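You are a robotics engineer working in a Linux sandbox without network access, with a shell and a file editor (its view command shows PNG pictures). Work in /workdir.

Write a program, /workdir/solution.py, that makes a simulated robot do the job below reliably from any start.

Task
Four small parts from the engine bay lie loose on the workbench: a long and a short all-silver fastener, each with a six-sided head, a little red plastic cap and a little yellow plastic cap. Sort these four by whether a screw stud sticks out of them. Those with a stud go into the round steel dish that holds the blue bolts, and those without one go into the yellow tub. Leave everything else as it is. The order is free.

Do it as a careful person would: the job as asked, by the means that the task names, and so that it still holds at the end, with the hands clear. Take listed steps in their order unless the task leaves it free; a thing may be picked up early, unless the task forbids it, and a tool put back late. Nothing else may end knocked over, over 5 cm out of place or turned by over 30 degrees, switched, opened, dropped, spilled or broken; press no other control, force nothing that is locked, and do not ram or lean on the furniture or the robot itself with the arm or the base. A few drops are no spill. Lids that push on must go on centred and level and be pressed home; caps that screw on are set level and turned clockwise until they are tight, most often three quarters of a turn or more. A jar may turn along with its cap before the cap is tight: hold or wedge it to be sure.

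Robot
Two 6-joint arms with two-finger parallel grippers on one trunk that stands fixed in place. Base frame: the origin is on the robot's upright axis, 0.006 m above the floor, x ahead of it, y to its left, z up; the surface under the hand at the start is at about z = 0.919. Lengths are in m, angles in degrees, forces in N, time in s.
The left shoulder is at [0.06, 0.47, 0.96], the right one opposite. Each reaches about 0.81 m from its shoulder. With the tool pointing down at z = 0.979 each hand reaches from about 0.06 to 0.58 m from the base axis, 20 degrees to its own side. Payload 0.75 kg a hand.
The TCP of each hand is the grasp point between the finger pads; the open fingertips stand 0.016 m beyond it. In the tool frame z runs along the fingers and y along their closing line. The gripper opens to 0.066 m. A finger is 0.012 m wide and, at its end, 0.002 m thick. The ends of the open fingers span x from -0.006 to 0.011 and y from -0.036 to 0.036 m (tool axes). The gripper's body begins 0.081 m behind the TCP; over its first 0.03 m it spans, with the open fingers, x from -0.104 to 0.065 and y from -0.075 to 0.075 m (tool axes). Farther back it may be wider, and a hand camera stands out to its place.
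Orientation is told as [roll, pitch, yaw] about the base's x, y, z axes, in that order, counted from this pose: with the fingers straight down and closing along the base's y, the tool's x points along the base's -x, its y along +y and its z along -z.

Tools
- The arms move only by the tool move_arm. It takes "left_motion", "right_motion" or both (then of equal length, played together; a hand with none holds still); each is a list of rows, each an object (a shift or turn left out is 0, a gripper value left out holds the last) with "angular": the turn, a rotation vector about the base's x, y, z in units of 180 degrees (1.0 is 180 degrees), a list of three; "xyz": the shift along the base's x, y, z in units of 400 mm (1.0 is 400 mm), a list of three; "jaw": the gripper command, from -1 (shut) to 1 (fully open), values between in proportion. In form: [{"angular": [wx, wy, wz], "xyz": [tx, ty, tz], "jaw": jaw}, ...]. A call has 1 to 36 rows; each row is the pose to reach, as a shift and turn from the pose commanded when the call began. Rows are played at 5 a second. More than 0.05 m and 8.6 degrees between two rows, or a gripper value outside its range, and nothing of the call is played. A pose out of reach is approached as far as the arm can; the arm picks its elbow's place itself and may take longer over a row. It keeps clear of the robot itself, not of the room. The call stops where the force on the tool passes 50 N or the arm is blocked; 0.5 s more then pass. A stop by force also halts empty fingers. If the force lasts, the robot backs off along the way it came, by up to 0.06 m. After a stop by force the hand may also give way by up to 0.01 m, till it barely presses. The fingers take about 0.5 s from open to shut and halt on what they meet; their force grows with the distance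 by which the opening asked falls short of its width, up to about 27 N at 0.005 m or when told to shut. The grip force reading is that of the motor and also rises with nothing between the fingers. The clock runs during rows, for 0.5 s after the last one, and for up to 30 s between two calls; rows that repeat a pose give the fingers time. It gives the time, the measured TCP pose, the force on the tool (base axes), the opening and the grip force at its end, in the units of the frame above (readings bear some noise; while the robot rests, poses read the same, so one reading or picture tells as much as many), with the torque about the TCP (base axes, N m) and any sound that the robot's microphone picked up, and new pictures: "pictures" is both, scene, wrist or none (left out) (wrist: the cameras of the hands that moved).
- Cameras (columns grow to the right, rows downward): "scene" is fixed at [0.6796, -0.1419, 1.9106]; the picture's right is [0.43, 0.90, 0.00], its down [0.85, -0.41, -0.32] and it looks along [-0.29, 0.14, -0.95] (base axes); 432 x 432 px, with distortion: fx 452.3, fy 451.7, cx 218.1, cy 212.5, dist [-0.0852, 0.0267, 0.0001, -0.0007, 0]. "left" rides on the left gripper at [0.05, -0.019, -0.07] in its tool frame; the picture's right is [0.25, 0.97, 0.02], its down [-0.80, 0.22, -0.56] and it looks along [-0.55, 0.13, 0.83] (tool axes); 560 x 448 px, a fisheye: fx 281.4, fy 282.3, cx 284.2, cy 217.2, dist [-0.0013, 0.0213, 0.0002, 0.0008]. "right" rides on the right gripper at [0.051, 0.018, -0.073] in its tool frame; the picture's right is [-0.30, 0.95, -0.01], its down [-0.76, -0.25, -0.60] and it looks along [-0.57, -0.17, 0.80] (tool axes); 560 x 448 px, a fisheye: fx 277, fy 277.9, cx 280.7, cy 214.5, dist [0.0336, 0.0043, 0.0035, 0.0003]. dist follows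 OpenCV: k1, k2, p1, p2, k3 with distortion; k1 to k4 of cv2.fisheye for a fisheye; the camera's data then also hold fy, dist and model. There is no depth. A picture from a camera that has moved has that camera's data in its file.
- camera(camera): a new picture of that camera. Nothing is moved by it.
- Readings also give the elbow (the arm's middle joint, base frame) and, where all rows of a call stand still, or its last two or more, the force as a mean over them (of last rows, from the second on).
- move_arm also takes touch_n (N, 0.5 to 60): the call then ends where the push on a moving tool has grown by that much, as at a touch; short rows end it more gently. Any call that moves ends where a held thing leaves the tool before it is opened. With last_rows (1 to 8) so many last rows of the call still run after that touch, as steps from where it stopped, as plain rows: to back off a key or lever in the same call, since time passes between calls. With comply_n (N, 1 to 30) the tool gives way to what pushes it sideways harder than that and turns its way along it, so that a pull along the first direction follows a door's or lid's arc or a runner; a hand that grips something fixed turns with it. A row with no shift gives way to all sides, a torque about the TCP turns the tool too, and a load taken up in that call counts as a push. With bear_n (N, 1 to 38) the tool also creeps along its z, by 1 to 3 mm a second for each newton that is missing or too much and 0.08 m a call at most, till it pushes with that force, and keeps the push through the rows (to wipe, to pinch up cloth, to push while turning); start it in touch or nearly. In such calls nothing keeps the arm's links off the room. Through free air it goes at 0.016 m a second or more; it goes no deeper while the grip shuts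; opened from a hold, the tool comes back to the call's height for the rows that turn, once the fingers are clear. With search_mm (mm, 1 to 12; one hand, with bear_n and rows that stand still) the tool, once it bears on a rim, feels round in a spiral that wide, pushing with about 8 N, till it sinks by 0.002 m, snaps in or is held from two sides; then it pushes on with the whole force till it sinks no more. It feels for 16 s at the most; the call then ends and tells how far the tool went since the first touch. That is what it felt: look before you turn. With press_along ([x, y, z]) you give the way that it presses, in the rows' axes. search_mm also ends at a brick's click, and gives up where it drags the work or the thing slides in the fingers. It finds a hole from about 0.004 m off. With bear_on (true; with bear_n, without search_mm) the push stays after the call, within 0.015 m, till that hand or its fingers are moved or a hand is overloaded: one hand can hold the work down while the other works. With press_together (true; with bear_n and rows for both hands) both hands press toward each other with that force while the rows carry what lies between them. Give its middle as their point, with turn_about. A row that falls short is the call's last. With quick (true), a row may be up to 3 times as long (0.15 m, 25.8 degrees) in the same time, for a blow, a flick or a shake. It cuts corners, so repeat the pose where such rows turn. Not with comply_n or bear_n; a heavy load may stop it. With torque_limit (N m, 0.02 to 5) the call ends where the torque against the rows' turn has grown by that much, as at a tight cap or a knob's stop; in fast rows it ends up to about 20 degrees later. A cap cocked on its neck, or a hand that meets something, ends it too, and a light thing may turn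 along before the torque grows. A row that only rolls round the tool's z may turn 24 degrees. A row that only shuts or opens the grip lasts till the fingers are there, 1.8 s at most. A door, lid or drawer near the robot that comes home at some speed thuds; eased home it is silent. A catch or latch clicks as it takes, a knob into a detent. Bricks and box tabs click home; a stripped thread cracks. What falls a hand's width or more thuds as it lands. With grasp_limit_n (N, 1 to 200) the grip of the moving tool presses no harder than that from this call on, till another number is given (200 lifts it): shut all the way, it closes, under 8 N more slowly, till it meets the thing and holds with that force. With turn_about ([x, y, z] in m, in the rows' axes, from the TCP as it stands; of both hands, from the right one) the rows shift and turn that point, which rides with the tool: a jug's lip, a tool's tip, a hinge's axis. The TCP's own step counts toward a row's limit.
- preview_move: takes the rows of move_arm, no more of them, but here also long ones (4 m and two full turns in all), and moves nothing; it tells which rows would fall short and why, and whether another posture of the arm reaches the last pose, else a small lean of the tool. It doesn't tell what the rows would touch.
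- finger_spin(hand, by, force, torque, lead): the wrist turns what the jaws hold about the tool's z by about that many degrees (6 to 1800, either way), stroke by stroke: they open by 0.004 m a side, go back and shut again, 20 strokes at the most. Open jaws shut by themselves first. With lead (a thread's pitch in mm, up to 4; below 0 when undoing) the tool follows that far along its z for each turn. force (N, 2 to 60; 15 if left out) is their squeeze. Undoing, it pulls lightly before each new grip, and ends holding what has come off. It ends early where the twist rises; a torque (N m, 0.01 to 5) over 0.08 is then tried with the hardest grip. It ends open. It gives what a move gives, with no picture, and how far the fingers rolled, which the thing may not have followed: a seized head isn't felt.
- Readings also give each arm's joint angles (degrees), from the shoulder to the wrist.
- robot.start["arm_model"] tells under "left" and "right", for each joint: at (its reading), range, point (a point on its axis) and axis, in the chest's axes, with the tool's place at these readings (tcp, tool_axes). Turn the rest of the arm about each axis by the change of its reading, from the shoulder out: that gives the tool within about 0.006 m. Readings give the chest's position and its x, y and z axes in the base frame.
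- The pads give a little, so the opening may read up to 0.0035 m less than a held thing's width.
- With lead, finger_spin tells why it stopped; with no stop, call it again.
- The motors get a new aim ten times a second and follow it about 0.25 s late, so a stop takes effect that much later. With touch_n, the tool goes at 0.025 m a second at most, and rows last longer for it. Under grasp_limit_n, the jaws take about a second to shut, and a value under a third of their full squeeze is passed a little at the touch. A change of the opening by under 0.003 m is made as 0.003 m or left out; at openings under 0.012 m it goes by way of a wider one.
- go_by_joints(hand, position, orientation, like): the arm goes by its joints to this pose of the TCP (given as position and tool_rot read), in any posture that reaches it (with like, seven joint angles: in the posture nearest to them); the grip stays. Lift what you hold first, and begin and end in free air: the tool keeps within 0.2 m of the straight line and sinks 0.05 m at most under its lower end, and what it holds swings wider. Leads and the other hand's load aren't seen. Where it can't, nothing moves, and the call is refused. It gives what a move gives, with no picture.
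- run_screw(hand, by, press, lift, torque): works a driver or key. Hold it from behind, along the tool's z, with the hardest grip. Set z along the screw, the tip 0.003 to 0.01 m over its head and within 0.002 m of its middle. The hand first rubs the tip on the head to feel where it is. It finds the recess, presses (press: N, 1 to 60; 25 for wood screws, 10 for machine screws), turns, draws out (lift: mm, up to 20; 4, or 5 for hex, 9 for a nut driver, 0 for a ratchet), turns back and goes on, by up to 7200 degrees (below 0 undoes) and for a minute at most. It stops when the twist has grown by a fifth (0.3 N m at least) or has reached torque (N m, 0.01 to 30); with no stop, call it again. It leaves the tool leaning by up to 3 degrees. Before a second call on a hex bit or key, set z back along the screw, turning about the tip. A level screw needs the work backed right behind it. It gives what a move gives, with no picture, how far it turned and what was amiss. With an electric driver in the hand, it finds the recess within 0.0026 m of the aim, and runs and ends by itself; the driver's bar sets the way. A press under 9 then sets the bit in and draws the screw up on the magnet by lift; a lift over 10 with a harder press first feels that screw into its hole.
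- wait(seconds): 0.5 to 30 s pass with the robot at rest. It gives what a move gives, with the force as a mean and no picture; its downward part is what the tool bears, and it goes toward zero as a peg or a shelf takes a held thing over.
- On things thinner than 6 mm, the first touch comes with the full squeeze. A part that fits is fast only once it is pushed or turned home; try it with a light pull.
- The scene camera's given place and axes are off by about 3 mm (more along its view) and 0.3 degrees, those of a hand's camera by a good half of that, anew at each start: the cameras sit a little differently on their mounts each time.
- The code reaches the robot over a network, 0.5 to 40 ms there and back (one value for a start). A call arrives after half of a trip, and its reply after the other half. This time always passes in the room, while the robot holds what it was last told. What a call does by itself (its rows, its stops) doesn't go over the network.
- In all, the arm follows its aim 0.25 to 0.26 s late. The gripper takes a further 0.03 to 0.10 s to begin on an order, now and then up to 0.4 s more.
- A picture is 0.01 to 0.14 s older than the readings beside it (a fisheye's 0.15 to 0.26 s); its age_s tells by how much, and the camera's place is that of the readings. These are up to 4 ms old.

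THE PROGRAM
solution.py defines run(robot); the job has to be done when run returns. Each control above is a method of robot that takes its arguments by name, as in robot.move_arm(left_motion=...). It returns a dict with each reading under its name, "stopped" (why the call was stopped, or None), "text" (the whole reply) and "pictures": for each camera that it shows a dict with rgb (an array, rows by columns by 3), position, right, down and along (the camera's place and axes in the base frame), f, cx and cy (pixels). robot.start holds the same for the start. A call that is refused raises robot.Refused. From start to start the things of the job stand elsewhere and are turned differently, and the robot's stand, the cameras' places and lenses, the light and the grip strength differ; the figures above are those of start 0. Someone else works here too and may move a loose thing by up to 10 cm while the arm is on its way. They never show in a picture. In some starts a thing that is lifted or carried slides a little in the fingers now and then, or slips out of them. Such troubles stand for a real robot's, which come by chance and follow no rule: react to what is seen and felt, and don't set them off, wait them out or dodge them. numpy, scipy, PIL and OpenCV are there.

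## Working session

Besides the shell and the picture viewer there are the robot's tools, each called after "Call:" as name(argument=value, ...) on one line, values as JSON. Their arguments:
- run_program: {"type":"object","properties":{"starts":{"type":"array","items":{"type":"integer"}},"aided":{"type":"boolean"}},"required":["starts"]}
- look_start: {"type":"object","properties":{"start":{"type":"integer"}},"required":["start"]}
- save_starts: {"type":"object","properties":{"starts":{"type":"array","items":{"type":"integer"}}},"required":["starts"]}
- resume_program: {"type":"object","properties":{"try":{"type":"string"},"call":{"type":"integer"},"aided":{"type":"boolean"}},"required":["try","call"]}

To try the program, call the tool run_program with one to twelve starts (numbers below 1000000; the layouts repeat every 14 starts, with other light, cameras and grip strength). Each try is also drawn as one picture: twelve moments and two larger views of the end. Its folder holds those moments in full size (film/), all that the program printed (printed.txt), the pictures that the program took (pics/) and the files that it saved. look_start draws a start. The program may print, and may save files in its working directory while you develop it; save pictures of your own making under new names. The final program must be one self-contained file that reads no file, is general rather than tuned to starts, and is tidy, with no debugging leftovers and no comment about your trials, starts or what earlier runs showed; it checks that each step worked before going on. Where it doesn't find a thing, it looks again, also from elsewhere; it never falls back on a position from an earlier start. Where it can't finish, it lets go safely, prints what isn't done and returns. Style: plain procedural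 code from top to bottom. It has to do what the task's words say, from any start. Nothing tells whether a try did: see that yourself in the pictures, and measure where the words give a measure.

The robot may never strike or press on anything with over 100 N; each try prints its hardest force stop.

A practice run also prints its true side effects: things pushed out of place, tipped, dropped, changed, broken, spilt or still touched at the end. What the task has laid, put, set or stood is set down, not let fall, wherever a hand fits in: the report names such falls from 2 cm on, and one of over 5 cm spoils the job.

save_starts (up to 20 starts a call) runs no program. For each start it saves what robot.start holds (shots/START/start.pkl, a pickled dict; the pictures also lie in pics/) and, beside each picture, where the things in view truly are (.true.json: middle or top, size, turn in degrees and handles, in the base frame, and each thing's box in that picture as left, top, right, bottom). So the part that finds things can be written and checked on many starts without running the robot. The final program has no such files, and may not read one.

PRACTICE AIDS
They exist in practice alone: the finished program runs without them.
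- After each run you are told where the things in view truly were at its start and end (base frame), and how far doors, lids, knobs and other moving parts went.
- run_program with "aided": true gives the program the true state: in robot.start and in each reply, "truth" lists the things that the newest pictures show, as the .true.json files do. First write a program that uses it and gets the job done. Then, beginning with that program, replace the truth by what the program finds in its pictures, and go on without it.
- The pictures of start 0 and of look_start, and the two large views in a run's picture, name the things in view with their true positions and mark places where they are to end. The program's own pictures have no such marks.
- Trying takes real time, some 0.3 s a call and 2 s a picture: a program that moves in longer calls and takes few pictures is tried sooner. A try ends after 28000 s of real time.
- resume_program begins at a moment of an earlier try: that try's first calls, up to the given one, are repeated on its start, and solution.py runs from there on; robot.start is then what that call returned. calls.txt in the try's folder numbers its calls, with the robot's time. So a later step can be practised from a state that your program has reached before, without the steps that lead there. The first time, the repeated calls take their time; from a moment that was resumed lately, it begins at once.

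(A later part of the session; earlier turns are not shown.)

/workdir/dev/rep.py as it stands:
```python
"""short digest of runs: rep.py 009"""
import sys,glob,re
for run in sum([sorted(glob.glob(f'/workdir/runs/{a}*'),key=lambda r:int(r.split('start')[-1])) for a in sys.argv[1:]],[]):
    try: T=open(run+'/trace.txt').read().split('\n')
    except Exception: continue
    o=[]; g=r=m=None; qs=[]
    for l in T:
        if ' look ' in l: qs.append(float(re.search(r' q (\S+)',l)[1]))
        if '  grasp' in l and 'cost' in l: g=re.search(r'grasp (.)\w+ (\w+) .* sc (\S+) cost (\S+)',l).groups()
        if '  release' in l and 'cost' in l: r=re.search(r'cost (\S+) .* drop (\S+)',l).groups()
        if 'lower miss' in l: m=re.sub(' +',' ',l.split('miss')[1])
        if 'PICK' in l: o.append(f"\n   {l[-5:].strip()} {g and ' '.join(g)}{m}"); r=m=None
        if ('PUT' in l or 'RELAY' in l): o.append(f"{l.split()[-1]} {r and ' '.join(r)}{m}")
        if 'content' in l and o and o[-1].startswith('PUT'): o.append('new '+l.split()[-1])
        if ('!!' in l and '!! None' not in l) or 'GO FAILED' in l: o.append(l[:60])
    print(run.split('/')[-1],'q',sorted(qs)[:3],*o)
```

Call:
run_program(starts=[42,43,49,51,52,53,54,55,92,89,90,88], aided=true)

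```text
start 42: the program ran to its end; ended at 344 s after 239 calls; force stops 0; side effects: none; picture: runs/017_start42/film.png
truly, at the start (base frame, m): long flange bolt middle [0.37, 0.033, 0.926], turned 169.0 degrees; steel bolt dish middle [0.532, -0.192, 0.938], turned 70.0 degrees; flange bolt middle [0.426, -0.174, 0.924], turned -126.0 degrees; red blanking cap middle [0.508, -0.072, 0.927], turned 155.0 degrees; yellow bolt tub middle [0.449, 0.266, 0.948], turned -120.0 degrees; yellow blanking cap middle [0.401, 0.107, 0.926], turned 98.0 degrees; blue wing bolt middle [0.497, -0.181, 0.931], turned 70.0 degrees; blue wing bolt middle [0.519, -0.193, 0.931], turned 70.0 degrees; blue wing bolt middle [0.543, -0.198, 0.931], turned 70.0 degrees; blue wing bolt middle [0.564, -0.21, 0.931], turned 70.0 degrees; relay tester key middle [0.629, 0.224, 0.951], slid to -0.0 (shut 0.0, open 0.002); brake fluid test pen middle [0.619, 0.029, 0.93], turned -89.0 degrees
truly, at the end (base frame, m): long flange bolt middle [0.518, -0.158, 0.931], turned 180.0 degrees; steel bolt dish middle [0.532, -0.192, 0.938], turned 70.0 degrees; flange bolt middle [0.513, -0.231, 0.929], turned -88.0 degrees; red blanking cap middle [0.463, 0.262, 0.932], turned -160.0 degrees; yellow bolt tub middle [0.449, 0.266, 0.948], turned -120.0 degrees; yellow blanking cap middle [0.434, 0.275, 0.931], turned 114.0 degrees
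truly, parts that move: relay tester key slides from 0 (shut) to 2 (open) mm: -0 at the start, -0 to -0 on the way, -0 at the end; fuse tester key slides from 0 (shut) to 2 (open) mm: -0 at the start, -0 to -0 on the way, -0 at the end; test pen key slides from 0 (shut) to 2 (open) mm: -0 at the start, -0 to -0 on the way, -0 at the end
Both caps are in the tub.
Both bolts are in the dish.
calls 239 looks 38 clock 343.6 picks +++++ relays 1 stops 0

start 43: the program ran to its end; ended at 299 s after 188 calls; force stops 0; side effects: none; picture: runs/017_start43/film.png
truly, at the start (base frame, m): long flange bolt middle [0.447, -0.103, 0.818], turned 17.0 degrees; steel bolt dish middle [0.351, 0.053, 0.827], turned 66.0 degrees; flange bolt middle [0.493, -0.042, 0.816], turned 173.0 degrees; red blanking cap middle [0.365, -0.147, 0.819], turned -142.0 degrees; yellow bolt tub middle [0.491, -0.189, 0.838], turned 59.0 degrees; yellow blanking cap middle [0.366, -0.103, 0.818], turned 41.0 degrees; blue wing bolt middle [0.324, 0.063, 0.822], turned 66.0 degrees; blue wing bolt middle [0.341, 0.052, 0.822], turned 66.0 degrees; blue wing bolt middle [0.36, 0.048, 0.822], turned 66.0 degrees; blue wing bolt middle [0.376, 0.037, 0.822], turned 66.0 degrees; red charger clamp middle [0.508, -0.379, 0.82], turned -88.0 degrees; black charger clamp middle [0.589, -0.21, 0.82], turned -93.0 degrees; brake fluid test pen middle [0.59, -0.033, 0.821], turned -89.0 degrees; red charger lead middle [0.634, -0.361, 0.817]; relay tester key middle [0.593, 0.129, 0.84], slid to -0.0 (shut 0.0, open 0.001); brass hose union middle [0.648, -0.058, 0.823], turned -94.0 degrees
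truly, at the end (base frame, m): 
truly, parts that move: relay tester key slides from 0 (shut) to 1 (open) mm: -0 at the start, -0 to -0 on the way, -0 at the end; bench vice jaw slides from 0 (shut) to 75 (open) mm: 0 at the start, 0 to 0 on the way, 0 at the end; bench vice screw bar turns from 0 (shut) to 200 (open) degrees: 0 at the start, 0 to 0 on the way, 0 at the end; test pen key slides from 0 (shut) to 1 (open) mm: -0 at the start, -0 to -0 on the way, -0 at the end; fuse tester key slides from 0 (shut) to 1 (open) mm: -0 at the start, -0 to -0 on the way, -0 at the end; bath start key slides from 0 (shut) to 1 (open) mm: -0 at the start, -0 to -0 on the way, -0 at the end
Both caps are in the tub.
Both bolts are in the dish.
calls 188 looks 34 clock 299.2 picks ++++ relays 0 stops 0

start 49: the program ran to its end; ended at 286 s after 188 calls; force stops 0; side effects: none; picture: runs/017_start49/film.png
truly, at the start (base frame, m): long flange bolt middle [0.461, -0.079, 0.821], turned -27.0 degrees; steel bolt dish middle [0.37, 0.09, 0.83], turned 172.0 degrees; flange bolt middle [0.347, -0.055, 0.819], turned 4.0 degrees; red blanking cap middle [0.278, -0.082, 0.822], turned 64.0 degrees; yellow bolt tub middle [0.421, -0.145, 0.841], turned 23.0 degrees; yellow blanking cap middle [0.523, -0.014, 0.821], turned 101.0 degrees; blue wing bolt middle [0.367, 0.058, 0.825], turned 172.0 degrees; blue wing bolt middle [0.374, 0.079, 0.825], turned 172.0 degrees; blue wing bolt middle [0.373, 0.1, 0.825], turned 172.0 degrees; blue wing bolt middle [0.379, 0.121, 0.825], turned 172.0 degrees; black charger clamp middle [0.584, -0.164, 0.823], turned -92.0 degrees; relay tester key middle [0.529, 0.191, 0.844], slid to -0.0 (shut 0.0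, open 0.001); brake fluid test pen middle [0.534, 0.058, 0.824], turned -134.0 degrees; red charger clamp middle [0.561, -0.345, 0.823], turned -63.0 degrees; relay tester middle [0.559, 0.191, 0.833], turned -90.0 degrees; brass hose union middle [0.633, 0.002, 0.827], turned -102.0 degrees
truly, at the end (base frame, m): long flange bolt middle [0.333, 0.087, 0.825], turned -87.0 degrees; steel bolt dish middle [0.37, 0.09, 0.83], turned 172.0 degrees; flange bolt middle [0.406, 0.084, 0.823], turned 1.0 degrees; red blanking cap middle [0.436, -0.137, 0.826], turned 30.0 degrees; yellow bolt tub middle [0.421, -0.145, 0.841], turned 23.0 degrees; yellow blanking cap middle [0.413, -0.167, 0.825], turned 145.0 degrees; bench vice jaw middle [0.204, -0.789, 0.882], slid to 0.0 (shut 0.0, open 0.076); bench vice screw bar middle [0.132, -0.786, 0.859], turned to 0.0 degrees (shut 0.0, open 200.0); car battery middle [0.585, -0.575, 0.92], turned -142.0 degrees; red charger clamp middle [0.561, -0.345, 0.823], turned -63.0 degrees; new blue fifteen amp fuse middle [0.597, 0.395, 0.829], turned -92.0 degrees; blue wing bolt middle [0.379, 0.121, 0.825], turned 172.0 degrees; right workbench drawer middle [0.479, -0.538, 0.696], slid to 0.0 (shut 0.0, open 0.539); fifteen amp spare fuse holder middle [0.597, 0.395, 0.821], turned -92.0 degrees
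truly, parts that move: relay tester key slides from 0 (shut) to 1 (open) mm: -0 at the start, -0 to -0 on the way, -0 at the end; bench vice jaw slides from 0 (shut) to 76 (open) mm: 0 at the start, 0 to 0 on the way, 0 at the end; bench vice screw bar turns from 0 (shut) to 200 (open) degrees: 0 at the start, 0 to 0 on the way, 0 at the end; fuse tester key slides from 0 (shut) to 1 (open) mm: -0 at the start, -0 to -0 on the way, -0 at the end; test pen key slides from 0 (shut) to 1 (open) mm: -0 at the start, -0 to -0 on the way, -0 at the end; right workbench drawer slides from 0 (shut) to 539 (open) mm: 0 at the start, 0 to 0 on the way, 0 at the end
Both caps are in the tub.
Both bolts are in the dish.
calls 188 looks 31 clock 285.6 picks ++++ relays 0 stops 0

start 51: the program ran to its end; ended at 315 s after 220 calls; force stops 0; side effects: none; picture: runs/017_start51/film.png
truly, at the start (base frame, m): long flange bolt middle [0.356, 0.032, 0.815], turned 48.0 degrees; steel bolt dish middle [0.357, 0.253, 0.825], turned -133.0 degrees; flange bolt middle [0.369, -0.137, 0.814], turned 45.0 degrees; red blanking cap middle [0.289, -0.046, 0.816], turned -14.0 degrees; yellow bolt tub middle [0.314, -0.204, 0.836], turned 55.0 degrees; yellow blanking cap middle [0.419, -0.072, 0.815], turned 37.0 degrees; test pen key middle [0.469, 0.097, 0.828], slid to -0.0 (shut 0.0, open 0.001); brake fluid test pen middle [0.46, 0.043, 0.818], turned -100.0 degrees; black charger clamp middle [0.54, -0.155, 0.817], turned -89.0 degrees; blue wing bolt middle [0.381, 0.233, 0.819], turned -133.0 degrees; red charger clamp middle [0.527, -0.292, 0.817], turned -123.0 degrees; blue wing bolt middle [0.368, 0.25, 0.819], turned -133.0 degrees; blue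 wing bolt middle [0.35, 0.261, 0.819], turned -133.0 degrees; blue wing bolt middle [0.338, 0.278, 0.819], turned -133.0 degrees; relay tester key middle [0.548, 0.205, 0.837], slid to -0.0 (shut 0.0, open 0.001); red charger lead middle [0.623, -0.315, 0.813]
truly, at the end (base frame, m): long flange bolt middle [0.335, 0.232, 0.819], turned 134.0 degrees; steel bolt dish middle [0.357, 0.253, 0.825], turned -133.0 degrees; flange bolt middle [0.37, 0.283, 0.818], turned 55.0 degrees; red blanking cap middle [0.301, -0.208, 0.82], turned -82.0 degrees; yellow bolt tub middle [0.313, -0.207, 0.836], turned 55.0 degrees; yellow blanking cap middle [0.331, -0.208, 0.819], turned -9.0 degrees; blue wing bolt middle [0.338, 0.278, 0.819], turned -133.0 degrees; new blue fifteen amp fuse middle [0.471, 0.485, 0.824], turned -112.0 degrees; blue wing bolt middle [0.35, 0.261, 0.819], turned -133.0 degrees; fifteen amp spare fuse holder middle [0.471, 0.485, 0.815], turned -112.0 degrees; blue wing bolt middle [0.368, 0.25, 0.819], turned -133.0 degrees; fuse tester key middle [0.476, 0.344, 0.837], slid to -0.0 (shut 0.0, open 0.001); bench vice jaw middle [0.204, -0.781, 0.875], slid to 0.0 (shut 0.0, open 0.075); blue wing bolt middle [0.381, 0.233, 0.819], turned -133.0 degrees; fuse tester middle [0.502, 0.358, 0.828], turned -61.0 degrees; bench vice screw bar middle [0.134, -0.782, 0.853], turned to 0.0 degrees (shut 0.0, open 200.0)
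truly, parts that move: test pen key slides from 0 (shut) to 1 (open) mm: -0 at the start, -0 to -0 on the way, -0 at the end; relay tester key slides from 0 (shut) to 1 (open) mm: -0 at the start, -0 to -0 on the way, -0 at the end; bench vice jaw slides from 0 (shut) to 75 (open) mm: 0 at the start, 0 to 0 on the way, 0 at the end; fuse tester key slides from 0 (shut) to 1 (open) mm: -0 at the start, -0 to -0 on the way, -0 at the end; bath start key slides from 0 (shut) to 1 (open) mm: -0 at the start, -0 to -0 on the way, -0 at the end; bench vice screw bar turns from 0 (shut) to 200 (open) degrees: 0 at the start, 0 to 0 on the way, 0 at the end
Both caps are in the tub.
Both bolts are in the dish.
calls 220 looks 38 clock 314.5 picks +++++ relays 1 stops 0

start 52: the program ran to its end; ended at 292 s after 198 calls; force stops 0; side effects: none; picture: runs/017_start52/film.png
truly, at the start (base frame, m): long flange bolt middle [0.434, 0.034, 0.919], turned 0.0 degrees; steel bolt dish middle [0.408, 0.257, 0.929], turned 64.0 degrees; flange bolt middle [0.502, 0.039, 0.917], turned 93.0 degrees; red blanking cap middle [0.387, -0.081, 0.92], turned -40.0 degrees; yellow bolt tub middle [0.476, -0.267, 0.943], turned -57.0 degrees; yellow blanking cap middle [0.35, 0.076, 0.919], turned 69.0 degrees; blue wing bolt middle [0.395, 0.257, 0.923], turned 64.0 degrees; blue wing bolt middle [0.375, 0.271, 0.923], turned 64.0 degrees; blue wing bolt middle [0.418, 0.25, 0.923], turned 64.0 degrees; blue wing bolt middle [0.438, 0.236, 0.923], turned 64.0 degrees; test pen key middle [0.642, 0.128, 0.934], slid to -0.0 (shut 0.0, open 0.002); brake fluid test pen middle [0.644, 0.062, 0.923], turned -88.0 degrees; black charger clamp middle [0.649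, -0.106, 0.921], turned -99.0 degrees
truly, at the end (base frame, m): long flange bolt middle [0.427, 0.284, 0.923], turned -47.0 degrees; steel bolt dish middle [0.408, 0.257, 0.929], turned 64.0 degrees; flange bolt middle [0.396, 0.229, 0.921], turned 55.0 degrees; red blanking cap middle [0.5, -0.269, 0.924], turned -85.0 degrees; yellow bolt tub middle [0.476, -0.267, 0.943], turned -57.0 degrees; yellow blanking cap middle [0.457, -0.284, 0.923], turned 58.0 degrees; blue wing bolt middle [0.375, 0.271, 0.923], turned 64.0 degrees; blue wing bolt middle [0.395, 0.257, 0.923], turned 64.0 degrees; blue wing bolt middle [0.418, 0.25, 0.923], turned 64.0 degrees; bench vice jaw middle [0.212, -0.822, 0.986], slid to 0.0 (shut 0.0, open 0.084); blue wing bolt middle [0.438, 0.236, 0.923], turned 64.0 degrees; bench vice screw bar middle [0.133, -0.818, 0.961], turned to 0.0 degrees (shut 0.0, open 200.0); new blue fifteen amp fuse middle [0.602, 0.574, 0.928], turned -34.0 degrees
truly, parts that move: test pen key slides from 0 (shut) to 2 (open) mm: -0 at the start, -0 to -0 on the way, -0 at the end; bench vice jaw slides from 0 (shut) to 84 (open) mm: 0 at the start, 0 to 0 on the way, 0 at the end; bench vice screw bar turns from 0 (shut) to 200 (open) degrees: 0 at the start, 0 to 0 on the way, 0 at the end; fuse tester key slides from 0 (shut) to 2 (open) mm: -0 at the start, -0 to -0 on the way, -0 at the end; relay tester key slides from 0 (shut) to 2 (open) mm: -0 at the start, -0 to -0 on the way, -0 at the end; charger dial turns from -60 (shut) to 60 (open) degrees: -60 at the start, -60 to -60 on the way, -60 at the end
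Both caps are in the tub.
Both bolts are in the dish.
calls 198 looks 32 clock 291.7 picks ++++ relays 0 stops 0

start 53: the program ran to its end; ended at 375 s after 245 calls; force stops 0; side effects: none; picture: runs/017_start53/film.png
truly, at the start (base frame, m): long flange bolt middle [0.49, -0.013, 0.908], turned -44.0 degrees; steel bolt dish middle [0.441, 0.165, 0.92], turned 144.0 degrees; flange bolt middle [0.582, -0.16, 0.907], turned 110.0 degrees; red blanking cap middle [0.336, -0.293, 0.909], turned -63.0 degrees; yellow bolt tub middle [0.542, -0.306, 0.93], turned -25.0 degrees; yellow blanking cap middle [0.422, -0.191, 0.908], turned -162.0 degrees; new blue fifteen amp fuse middle [0.581, 0.327, 0.918], turned -88.0 degrees; fifteen amp spare fuse holder middle [0.581, 0.327, 0.908], turned -88.0 degrees; brake fluid test pen middle [0.61, -0.08, 0.912], turned -66.0 degrees; new air filter middle [0.64, 0.51, 0.933], turned 92.0 degrees; blue wing bolt middle [0.466, 0.19, 0.913], turned 144.0 degrees; blue wing bolt middle [0.449, 0.173, 0.913], turned 144.0 degrees; blue wing bolt middle [0.421, 0.135, 0.913], turned 144.0 degrees; blue wing bolt middle [0.438, 0.152, 0.913], turned 144.0 degrees; black charger clamp middle [0.674, -0.242, 0.91], turned -85.0 degrees
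truly, at the end (base frame, m): long flange bolt middle [0.417, 0.183, 0.913], turned -43.0 degrees; steel bolt dish middle [0.441, 0.165, 0.92], turned 144.0 degrees; flange bolt middle [0.47, 0.146, 0.911], turned 141.0 degrees; red blanking cap middle [0.545, -0.319, 0.914], turned -10.0 degrees; yellow bolt tub middle [0.542, -0.306, 0.93], turned -25.0 degrees; yellow blanking cap middle [0.562, -0.29, 0.915], turned -55.0 degrees; blue wing bolt middle [0.466, 0.19, 0.913], turned 144.0 degrees; new blue fifteen amp fuse middle [0.581, 0.327, 0.918], turned -88.0 degrees; blue wing bolt middle [0.449, 0.173, 0.913], turned 144.0 degrees
truly, parts that move: relay tester key slides from 0 (shut) to 2 (open) mm: -0 at the start, -0 to -0 on the way, -0 at the end; fuse tester key slides from 0 (shut) to 2 (open) mm: -0 at the start, -0 to -0 on the way, -0 at the end; test pen key slides from 0 (shut) to 2 (open) mm: -0 at the start, -0 to -0 on the way, -0 at the end; charger dial turns from -60 (shut) to 60 (open) degrees: -60 at the start, -60 to -60 on the way, -60 at the end; bath start key slides from 0 (shut) to 2 (open) mm: -0 at the start, -0 to -0 on the way, -0 at the end
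Both caps are in the tub.
Both bolts are in the dish.
calls 245 looks 43 clock 375.4 picks +++--++ relays 1 stops 0

start 54: the program ran to its end; ended at 368 s after 250 calls; force stops 0; side effects: none; picture: runs/017_start54/film.png
truly, at the start (base frame, m): long flange bolt middle [0.453, 0.085, 0.923], turned 81.0 degrees; steel bolt dish middle [0.476, -0.327, 0.935], turned 107.0 degrees; flange bolt middle [0.343, -0.07, 0.922], turned 121.0 degrees; red blanking cap middle [0.402, -0.173, 0.925], turned -16.0 degrees; yellow bolt tub middle [0.5, 0.238, 0.947], turned -170.0 degrees; yellow blanking cap middle [0.428, -0.129, 0.924], turned 39.0 degrees; blue wing bolt middle [0.443, -0.339, 0.928], turned 107.0 degrees; blue wing bolt middle [0.466, -0.336, 0.928], turned 107.0 degrees; blue wing bolt middle [0.487, -0.325, 0.928], turned 107.0 degrees; blue wing bolt middle [0.51, -0.323, 0.928], turned 107.0 degrees; brake fluid test pen middle [0.572, 0.01, 0.927], turned -58.0 degrees; red charger clamp middle [0.573, -0.433, 0.925], turned -93.0 degrees
truly, at the end (base frame, m): long flange bolt middle [0.46, -0.295, 0.928], turned 25.0 degrees; steel bolt dish middle [0.476, -0.327, 0.935], turned 107.0 degrees; flange bolt middle [0.49, -0.359, 0.926], turned 105.0 degrees; red blanking cap middle [0.497, 0.245, 0.932], turned 32.0 degrees; yellow bolt tub middle [0.501, 0.238, 0.947], turned -170.0 degrees; yellow blanking cap middle [0.517, 0.224, 0.928], turned 68.0 degrees; blue wing bolt middle [0.443, -0.339, 0.928], turned 107.0 degrees; blue wing bolt middle [0.466, -0.336, 0.928], turned 107.0 degrees; blue wing bolt middle [0.487, -0.325, 0.928], turned 107.0 degrees; blue wing bolt middle [0.51, -0.323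, 0.928], turned 107.0 degrees; red charger clamp middle [0.573, -0.433, 0.925], turned -93.0 degrees
truly, parts that move: middle workbench drawer slides from 0 (shut) to 606 (open) mm: 0 at the start, 0 to 0 on the way, 0 at the end; charger dial turns from -60 (shut) to 60 (open) degrees: -60 at the start, -60 to -60 on the way, -60 at the end; fuse tester key slides from 0 (shut) to 2 (open) mm: -0 at the start, -0 to -0 on the way, -0 at the end; relay tester key slides from 0 (shut) to 2 (open) mm: -0 at the start, -0 to -0 on the way, -0 at the end; test pen key slides from 0 (shut) to 2 (open) mm: -0 at the start, -0 to -0 on the way, -0 at the end
Both caps are in the tub.
Both bolts are in the dish.
calls 250 looks 38 clock 368.2 picks +++++ relays 1 stops 0

start 55: the program ran to its end; ended at 357 s after 241 calls; force stops 0; side effects: none; picture: runs/017_start55/film.png
truly, at the start (base frame, m): long flange bolt middle [0.525, 0.106, 0.892], turned -52.0 degrees; steel bolt dish middle [0.384, 0.137, 0.904], turned -87.0 degrees; flange bolt middle [0.578, -0.044, 0.891], turned 35.0 degrees; red blanking cap middle [0.404, 0.027, 0.894], turned 71.0 degrees; yellow bolt tub middle [0.508, -0.165, 0.917], turned 63.0 degrees; yellow blanking cap middle [0.513, 0.007, 0.893], turned -71.0 degrees; blue wing bolt middle [0.349, 0.141, 0.897], turned -87.0 degrees; blue wing bolt middle [0.373, 0.138, 0.897], turned -87.0 degrees; blue wing bolt middle [0.396, 0.144, 0.897], turned -87.0 degrees; blue wing bolt middle [0.419, 0.141, 0.897], turned -87.0 degrees; brake fluid test pen middle [0.649, 0.021, 0.896], turned -89.0 degrees
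truly, at the end (base frame, m): long flange bolt middle [0.393, 0.101, 0.897], turned -30.0 degrees; steel bolt dish middle [0.384, 0.137, 0.904], turned -87.0 degrees; flange bolt middle [0.383, 0.178, 0.895], turned 118.0 degrees; red blanking cap middle [0.495, -0.145, 0.898], turned -46.0 degrees; yellow bolt tub middle [0.508, -0.165, 0.917], turned 63.0 degrees; yellow blanking cap middle [0.528, -0.181, 0.897], turned 20.0 degrees; bench vice jaw middle [0.281, -0.829, 0.958], slid to 0.0 (shut 0.0, open 0.082); bench vice screw bar middle [0.204, -0.824, 0.934], turned to 0.0 degrees (shut 0.0, open 200.0); blue wing bolt middle [0.349, 0.141, 0.897], turned -87.0 degrees; blue wing bolt middle [0.373, 0.138, 0.897], turned -87.0 degrees; blue wing bolt middle [0.396, 0.144, 0.897], turned -87.0 degrees; blue wing bolt middle [0.419, 0.141, 0.897], turned -87.0 degrees
truly, parts that move: bench vice jaw slides from 0 (shut) to 82 (open) mm: 0 at the start, 0 to 0 on the way, 0 at the end; relay tester key slides from 0 (shut) to 2 (open) mm: -0 at the start, -0 to -0 on the way, -0 at the end; middle workbench drawer slides from 0 (shut) to 582 (open) mm: 0 at the start, 0 to 0 on the way, 0 at the end; test pen key slides from 0 (shut) to 2 (open) mm: -0 at the start, -0 to -0 on the way, -0 at the end; fuse tester key slides from 0 (shut) to 2 (open) mm: -0 at the start, -0 to -0 on the way, -0 at the end; bench vice screw bar turns from 0 (shut) to 200 (open) degrees: 0 at the start, 0 to 0 on the way, 0 at the end
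Both caps are in the tub.
Both bolts are in the dish.
calls 241 looks 38 clock 357.0 picks +++++ relays 1 stops 0

start 92: the program ran to its end; ended at 312 s after 243 calls; force stops 0; side effects: none; picture: runs/017_start92/film.png
truly, at the start (base frame, m): long flange bolt middle [0.464, -0.117, 0.937], turned 15.0 degrees; steel bolt dish middle [0.552, 0.048, 0.947], turned -141.0 degrees; flange bolt middle [0.704, -0.199, 0.935], turned 21.0 degrees; red blanking cap middle [0.474, -0.272, 0.938], turned -23.0 degrees; yellow bolt tub middle [0.609, -0.437, 0.957], turned -69.0 degrees; yellow blanking cap middle [0.553, -0.259, 0.937], turned 110.0 degrees; new air filter middle [0.685, 0.46, 0.962], turned -85.0 degrees
truly, at the end (base frame, m): long flange bolt middle [0.519, 0.038, 0.941], turned 125.0 degrees; steel bolt dish middle [0.552, 0.048, 0.947], turned -141.0 degrees; flange bolt middle [0.529, 0.057, 0.939], turned 64.0 degrees; red blanking cap middle [0.625, -0.45, 0.942], turned -98.0 degrees; yellow bolt tub middle [0.609, -0.437, 0.957], turned -69.0 degrees; yellow blanking cap middle [0.622, -0.419, 0.944], turned 148.0 degrees
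truly, parts that move: relay tester key slides from 0 (shut) to 2 (open) mm: -0 at the start, -0 to -0 on the way, -0 at the end; fuse tester key slides from 0 (shut) to 2 (open) mm: -0 at the start, -0 to -0 on the way, -0 at the end; middle workbench drawer slides from 0 (shut) to 610 (open) mm: 0 at the start, 0 to 0 on the way, 0 at the end; charger dial turns from -60 (shut) to 60 (open) degrees: -60 at the start, -60 to -60 on the way, -60 at the end; bath start key slides from 0 (shut) to 2 (open) mm: -0 at the start, -0 to -0 on the way, -0 at the end; test pen key slides from 0 (shut) to 2 (open) mm: -0 at the start, -0 to -0 on the way, -0 at the end
Both caps are in the tub.
Both bolts are in the dish.
calls 243 looks 37 clock 312.0 picks +++++ relays 1 stops 0

start 89: the program ran to its end; ended at 376 s after 268 calls; force stops 0; side effects: none; picture: runs/017_start89/film.png
truly, at the start (base frame, m): long flange bolt middle [0.509, -0.042, 0.922], turned 59.0 degrees; steel bolt dish middle [0.527, 0.133, 0.933], turned 119.0 degrees; flange bolt middle [0.644, -0.184, 0.92], turned 8.0 degrees; red blanking cap middle [0.338, -0.191, 0.923], turned 165.0 degrees; yellow bolt tub middle [0.542, -0.248, 0.943], turned 170.0 degrees; yellow blanking cap middle [0.375, -0.093, 0.922], turned 41.0 degrees; new blue fifteen amp fuse middle [0.647, 0.345, 0.931], turned -76.0 degrees; fifteen amp spare fuse holder middle [0.647, 0.345, 0.921], turned -76.0 degrees; new air filter middle [0.686, 0.535, 0.946], turned 92.0 degrees; brake fluid test pen middle [0.635, -0.07, 0.925], turned -55.0 degrees
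truly, at the end (base frame, m): long flange bolt middle [0.5, 0.165, 0.926], turned -151.0 degrees; steel bolt dish middle [0.527, 0.133, 0.933], turned 119.0 degrees; flange bolt middle [0.543, 0.177, 0.924], turned 18.0 degrees; red blanking cap middle [0.557, -0.241, 0.942], turned 148.0 degrees; yellow bolt tub middle [0.542, -0.248, 0.943], turned 170.0 degrees; yellow blanking cap middle [0.557, -0.238, 0.926], turned 27.0 degrees
truly, parts that move: fuse tester key slides from 0 (shut) to 2 (open) mm: -0 at the start, -0 to -0 on the way, -0 at the end; relay tester key slides from 0 (shut) to 2 (open) mm: -0 at the start, -0 to -0 on the way, -0 at the end; middle workbench drawer slides from 0 (shut) to 602 (open) mm: 0 at the start, 0 to 0 on the way, 0 at the end; bath start key slides from 0 (shut) to 2 (open) mm: -0 at the start, -0 to -0 on the way, -0 at the end; charger dial turns from -60 (shut) to 60 (open) degrees: -60 at the start, -60 to -60 on the way, -60 at the end; test pen key slides from 0 (shut) to 2 (open) mm: -0 at the start, -0 to -0 on the way, -0 at the end
Both caps are in the tub.
Both bolts are in the dish.
calls 268 looks 43 clock 375.8 picks ++++++ relays 2 stops 0

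start 90: the program ran to its end; ended at 262 s after 183 calls; force stops 0; side effects: none; picture: runs/017_start90/film.png
truly, at the start (base frame, m): long flange bolt middle [0.522, -0.315, 0.93], turned -26.0 degrees; steel bolt dish middle [0.459, -0.1, 0.941], turned 151.0 degrees; flange bolt middle [0.667, -0.335, 0.928], turned -67.0 degrees; red blanking cap middle [0.394, -0.261, 0.931], turned 95.0 degrees; yellow bolt tub middle [0.473, -0.494, 0.951], turned 55.0 degrees; yellow blanking cap middle [0.613, -0.317, 0.93], turned -3.0 degrees; blue wing bolt middle [0.443, -0.133, 0.934], turned 151.0 degrees; blue wing bolt middle [0.458, -0.114, 0.934], turned 151.0 degrees; blue wing bolt middle [0.466, -0.09, 0.934], turned 151.0 degrees; blue wing bolt middle [0.482, -0.071, 0.934], turned 151.0 degrees; new air filter middle [0.672, 0.461, 0.955], turned -85.0 degrees; new blue fifteen amp fuse middle [0.646, 0.303, 0.939], turned -125.0 degrees
truly, at the end (base frame, m): long flange bolt middle [0.427, -0.098, 0.934], turned 31.0 degrees; steel bolt dish middle [0.459, -0.1, 0.941], turned 151.0 degrees; flange bolt middle [0.438, -0.061, 0.932], turned 90.0 degrees; red blanking cap middle [0.482, -0.504, 0.935], turned 4.0 degrees; yellow bolt tub middle [0.473, -0.494, 0.951], turned 55.0 degrees; yellow blanking cap middle [0.473, -0.469, 0.934], turned -104.0 degrees
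truly, parts that move: middle workbench drawer slides from 0 (shut) to 610 (open) mm: 0 at the start, 0 to 0 on the way, 0 at the end; relay tester key slides from 0 (shut) to 2 (open) mm: -0 at the start, -0 to -0 on the way, -0 at the end; fuse tester key slides from 0 (shut) to 2 (open) mm: -0 at the start, -0 to -0 on the way, -0 at the end; test pen key slides from 0 (shut) to 2 (open) mm: -0 at the start, -0 to -0 on the way, -0 at the end; charger dial turns from -60 (shut) to 60 (open) degrees: -60 at the start, -60 to -60 on the way, -60 at the end
Both caps are in the tub.
Both bolts are in the dish.
calls 183 looks 32 clock 262.2 picks ++++ relays 0 stops 0

start 88: the program ran to its end; ended at 325 s after 241 calls; force stops 0; side effects: none; picture: runs/017_start88/film.png
truly, at the start (base frame, m): long flange bolt middle [0.399, 0.052, 0.94], turned 178.0 degrees; steel bolt dish middle [0.536, 0.09, 0.951], turned 119.0 degrees; flange bolt middle [0.519, -0.1, 0.938], turned 138.0 degrees; red blanking cap middle [0.396, -0.259, 0.942], turned 172.0 degrees; yellow bolt tub middle [0.489, -0.263, 0.961], turned -23.0 degrees; yellow blanking cap middle [0.611, -0.049, 0.941], turned 55.0 degrees; blue wing bolt middle [0.504, 0.07, 0.945], turned 119.0 degrees; blue wing bolt middle [0.528, 0.079, 0.945], turned 119.0 degrees
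truly, at the end (base frame, m): long flange bolt middle [0.509, 0.122, 0.945], turned 170.0 degrees; steel bolt dish middle [0.535, 0.091, 0.951], turned 119.0 degrees; flange bolt middle [0.561, 0.058, 0.943], turned 155.0 degrees; red blanking cap middle [0.513, -0.271, 0.946], turned 124.0 degrees; yellow bolt tub middle [0.489, -0.264, 0.961], turned -23.0 degrees; yellow blanking cap middle [0.482, -0.263, 0.947], turned 16.0 degrees
truly, parts that move: relay tester key slides from 0 (shut) to 2 (open) mm: -0 at the start, -0 to -0 on the way, -0 at the end; test pen key slides from 0 (shut) to 2 (open) mm: -0 at the start, -0 to -0 on the way, -0 at the end; fuse tester key slides from 0 (shut) to 2 (open) mm: -0 at the start, -0 to -0 on the way, -0 at the end; middle workbench drawer slides from 0 (shut) to 607 (open) mm: 0 at the start, 0 to 0 on the way, 0 at the end
Both caps are in the tub.
Both bolts are in the dish.
calls 241 looks 38 clock 324.7 picks +++++ relays 1 stops 0
```

```bash
cd /workdir; python3 dev/rep.py 017
```

```text
017_start42 q [0.8, 0.82, 0.82] 
   True r cap 0.96 0.30 -0.3 RELAY 0.27 -0.0 -1.2 
   True l cap 0.98 0.00 -0.3 PUT 1.72 2.2 -0.9 new 244 
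   True l cap 0.97 0.07 -1.2 PUT 2.44 2.7 -1.3 new 961 
   True r bolt 0.89 0.81 -0.1 PUT 1.79 0.8 -0.5 new 455 
   True r bolt 0.88 1.05 -0.0 PUT 1.90 0.8 -1.4 new 500
017_start43 q [0.75, 0.76, 0.78] 
   True r cap 0.98 0.00 -0.6 PUT 3.83 5.6 -0.5 new 738 
   True r cap 0.98 0.00 0.5 PUT 3.78 7.5 -2.7 new 398 
   True r bolt 0.83 0.03 0.0 PUT 3.65 7.9 0.5 new 308 
   True r bolt 0.84 0.28 -0.5 PUT 4.62 10.3 -1.8 new 405
017_start49 q [0.73, 0.74, 0.74] 
   True r cap 0.99 0.00 -0.0 PUT 3.75 6.6 -2.4 new 574 
   True r cap 0.91 0.27 -2.2 PUT 2.85 4.1 -0.5 new 594 
   True l bolt 0.82 1.22 0.3 PUT 2.22 2.7 -0.1 new 431 
   True l bolt 0.85 0.34 0.2 PUT 1.76 2.1 0.1 new 457
017_start51 q [0.76, 0.77, 0.79] 
   True r cap 0.98 0.00 0.3 PUT 3.83 6.2 -0.3 new 537 
   True r cap 0.98 0.00 -1.2 PUT 4.11 6.4 -2.0 new 375 
   True l bolt 0.91 0.22 0.1 PUT 3.23 6.3 0.4 new 351 
   True r bolt 0.87 0.00 -0.2 RELAY 0.86 2.4 -1.3 
   True l bolt 0.87 0.12 -0.1 PUT 2.59 2.5 -0.5 new 287
017_start52 q [0.76, 0.76, 0.76] 
   True r cap 0.96 0.27 -5.5 PUT 3.78 8.4 0.4 new 400 
   True r cap 0.99 0.00 0.1 PUT 4.55 9.6 0.3 new 724 
   True l bolt 0.85 0.18 0.3 PUT 1.35 1.9 -0.8 new 539 
   True l bolt 0.88 0.53 0.3 PUT 2.80 3.0 -0.3 new 399
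017_start53 q [0.78, 0.78, 0.78] 
   True r cap 0.98 0.00 0.1 PUT 5.73 12.6 -0.6 new 690 
   True r cap 0.98 0.00 -0.0 PUT 6.07 12.2 -0.4 new 646 
   True r bolt 0.79 1.50 0.3 RELAY 0.78 1.9 -0.7 
   False l bolt 0.88 0.51 -0.7 
   False l bolt 0.85 0.49None 
   True l bolt 0.74 0.43 -0.3 PUT 1.66 3.2 0.4 new 317 
   True l bolt 0.84 0.11 -0.7 PUT 2.16 2.7 0.2 new 255
017_start54 q [0.77, 0.79, 0.79] 
   True l cap 0.92 2.45 -4.2 PUT 2.68 5.7 0.5 new 509 
   True r cap 0.98 0.00 -0.2 RELAY 0.78 2.1 -0.4 
   True l cap 0.98 0.02 -0.2 PUT 3.40 6.1 0.2 new 431 
   True r bolt 0.86 0.86 0.6 PUT 2.63 5.1 0.5 new 433 
   True r bolt 0.89 0.17 -0.3 PUT 2.44 2.7 0.1 new 362
017_start55 q [0.74, 0.75, 0.78] 
   True r cap 0.97 0.16 0.3 PUT 3.92 7.5 -2.9 new 814 
   True r cap 0.96 0.43 -4.4 PUT 3.99 8.6 -0.1 new 467 
   True l bolt 0.86 0.08 0.4 PUT 1.95 1.6 -1.7 new 448 
   True r bolt 0.83 2.28 0.6 RELAY 0.61 0.5 -0.5 
   True l bolt 0.88 0.12 -1.0 PUT 2.09 2.1 -0.3 new 324
017_start88 q [0.71, 0.76, 0.77] 
   True r cap 0.92 1.10 -3.3 PUT 3.96 8.4 -0.8 new 410 
   True r cap 0.98 0.00 -0.1 PUT 4.93 9.5 -0.1 new 839 
   True r bolt 0.90 1.52 -4.0 RELAY 0.71 0.9 0.0 
   True l bolt 0.85 0.28 0.3 PUT 3.45 6.2 0.2 new 514 
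   True l bolt 0.86 1.49 -4.0 PUT 3.72 5.7 -1.8 new 564
017_start89 q [0.69, 0.69, 0.7] 
   True r cap 0.99 0.00 -0.4 PUT 4.68 9.9 -1.9 new 524 
   True r cap 0.99 0.00 0.4 PUT 7.54 20.3 -1.6 new 550 
   True r bolt 0.87 0.29 0.3 RELAY 0.78 1.9 -0.8 
   True l bolt 0.91 0.47 -0.1 PUT 2.09 2.1 -1.4 new 578 
   True r bolt 0.84 15.95 0.2 RELAY 0.82 0.6 0.6 
   True l bolt 0.86 0.41 -0.1 PUT 3.76 7.4 -0.4 new 646
017_start90 q [0.82, 0.82, 0.82] 
   True r cap 0.97 0.07 0.2 PUT 4.57 9.2 0.5 new 588 
   True r cap 0.98 0.00 -0.4 PUT 6.07 14.1 -1.1 new 1078 
   True r bolt 0.89 0.09 -0.1 PUT 2.16 2.6 -1.7 new 419 
   True r bolt 0.86 1.68 -1.0 PUT 1.64 1.9 -1.7 new 558
017_start92 q [0.71, 0.73, 0.74] 
   True r cap 0.99 0.00 -2.7 PUT 5.06 11.1 -6.5 new 868 
   True r cap 0.98 0.02 -0.1 PUT 7.02 20.3 -3.6 new 764 
   True r bolt 0.81 0.06 0.6 RELAY 2.03 5.6 -0.2 
   True l bolt 0.90 0.70 0.1 PUT 2.94 4.2 -1.0 new 552 
   True r bolt 0.75 0.84 -0.9 PUT 7.41 18.5 -0.9 new 447
```

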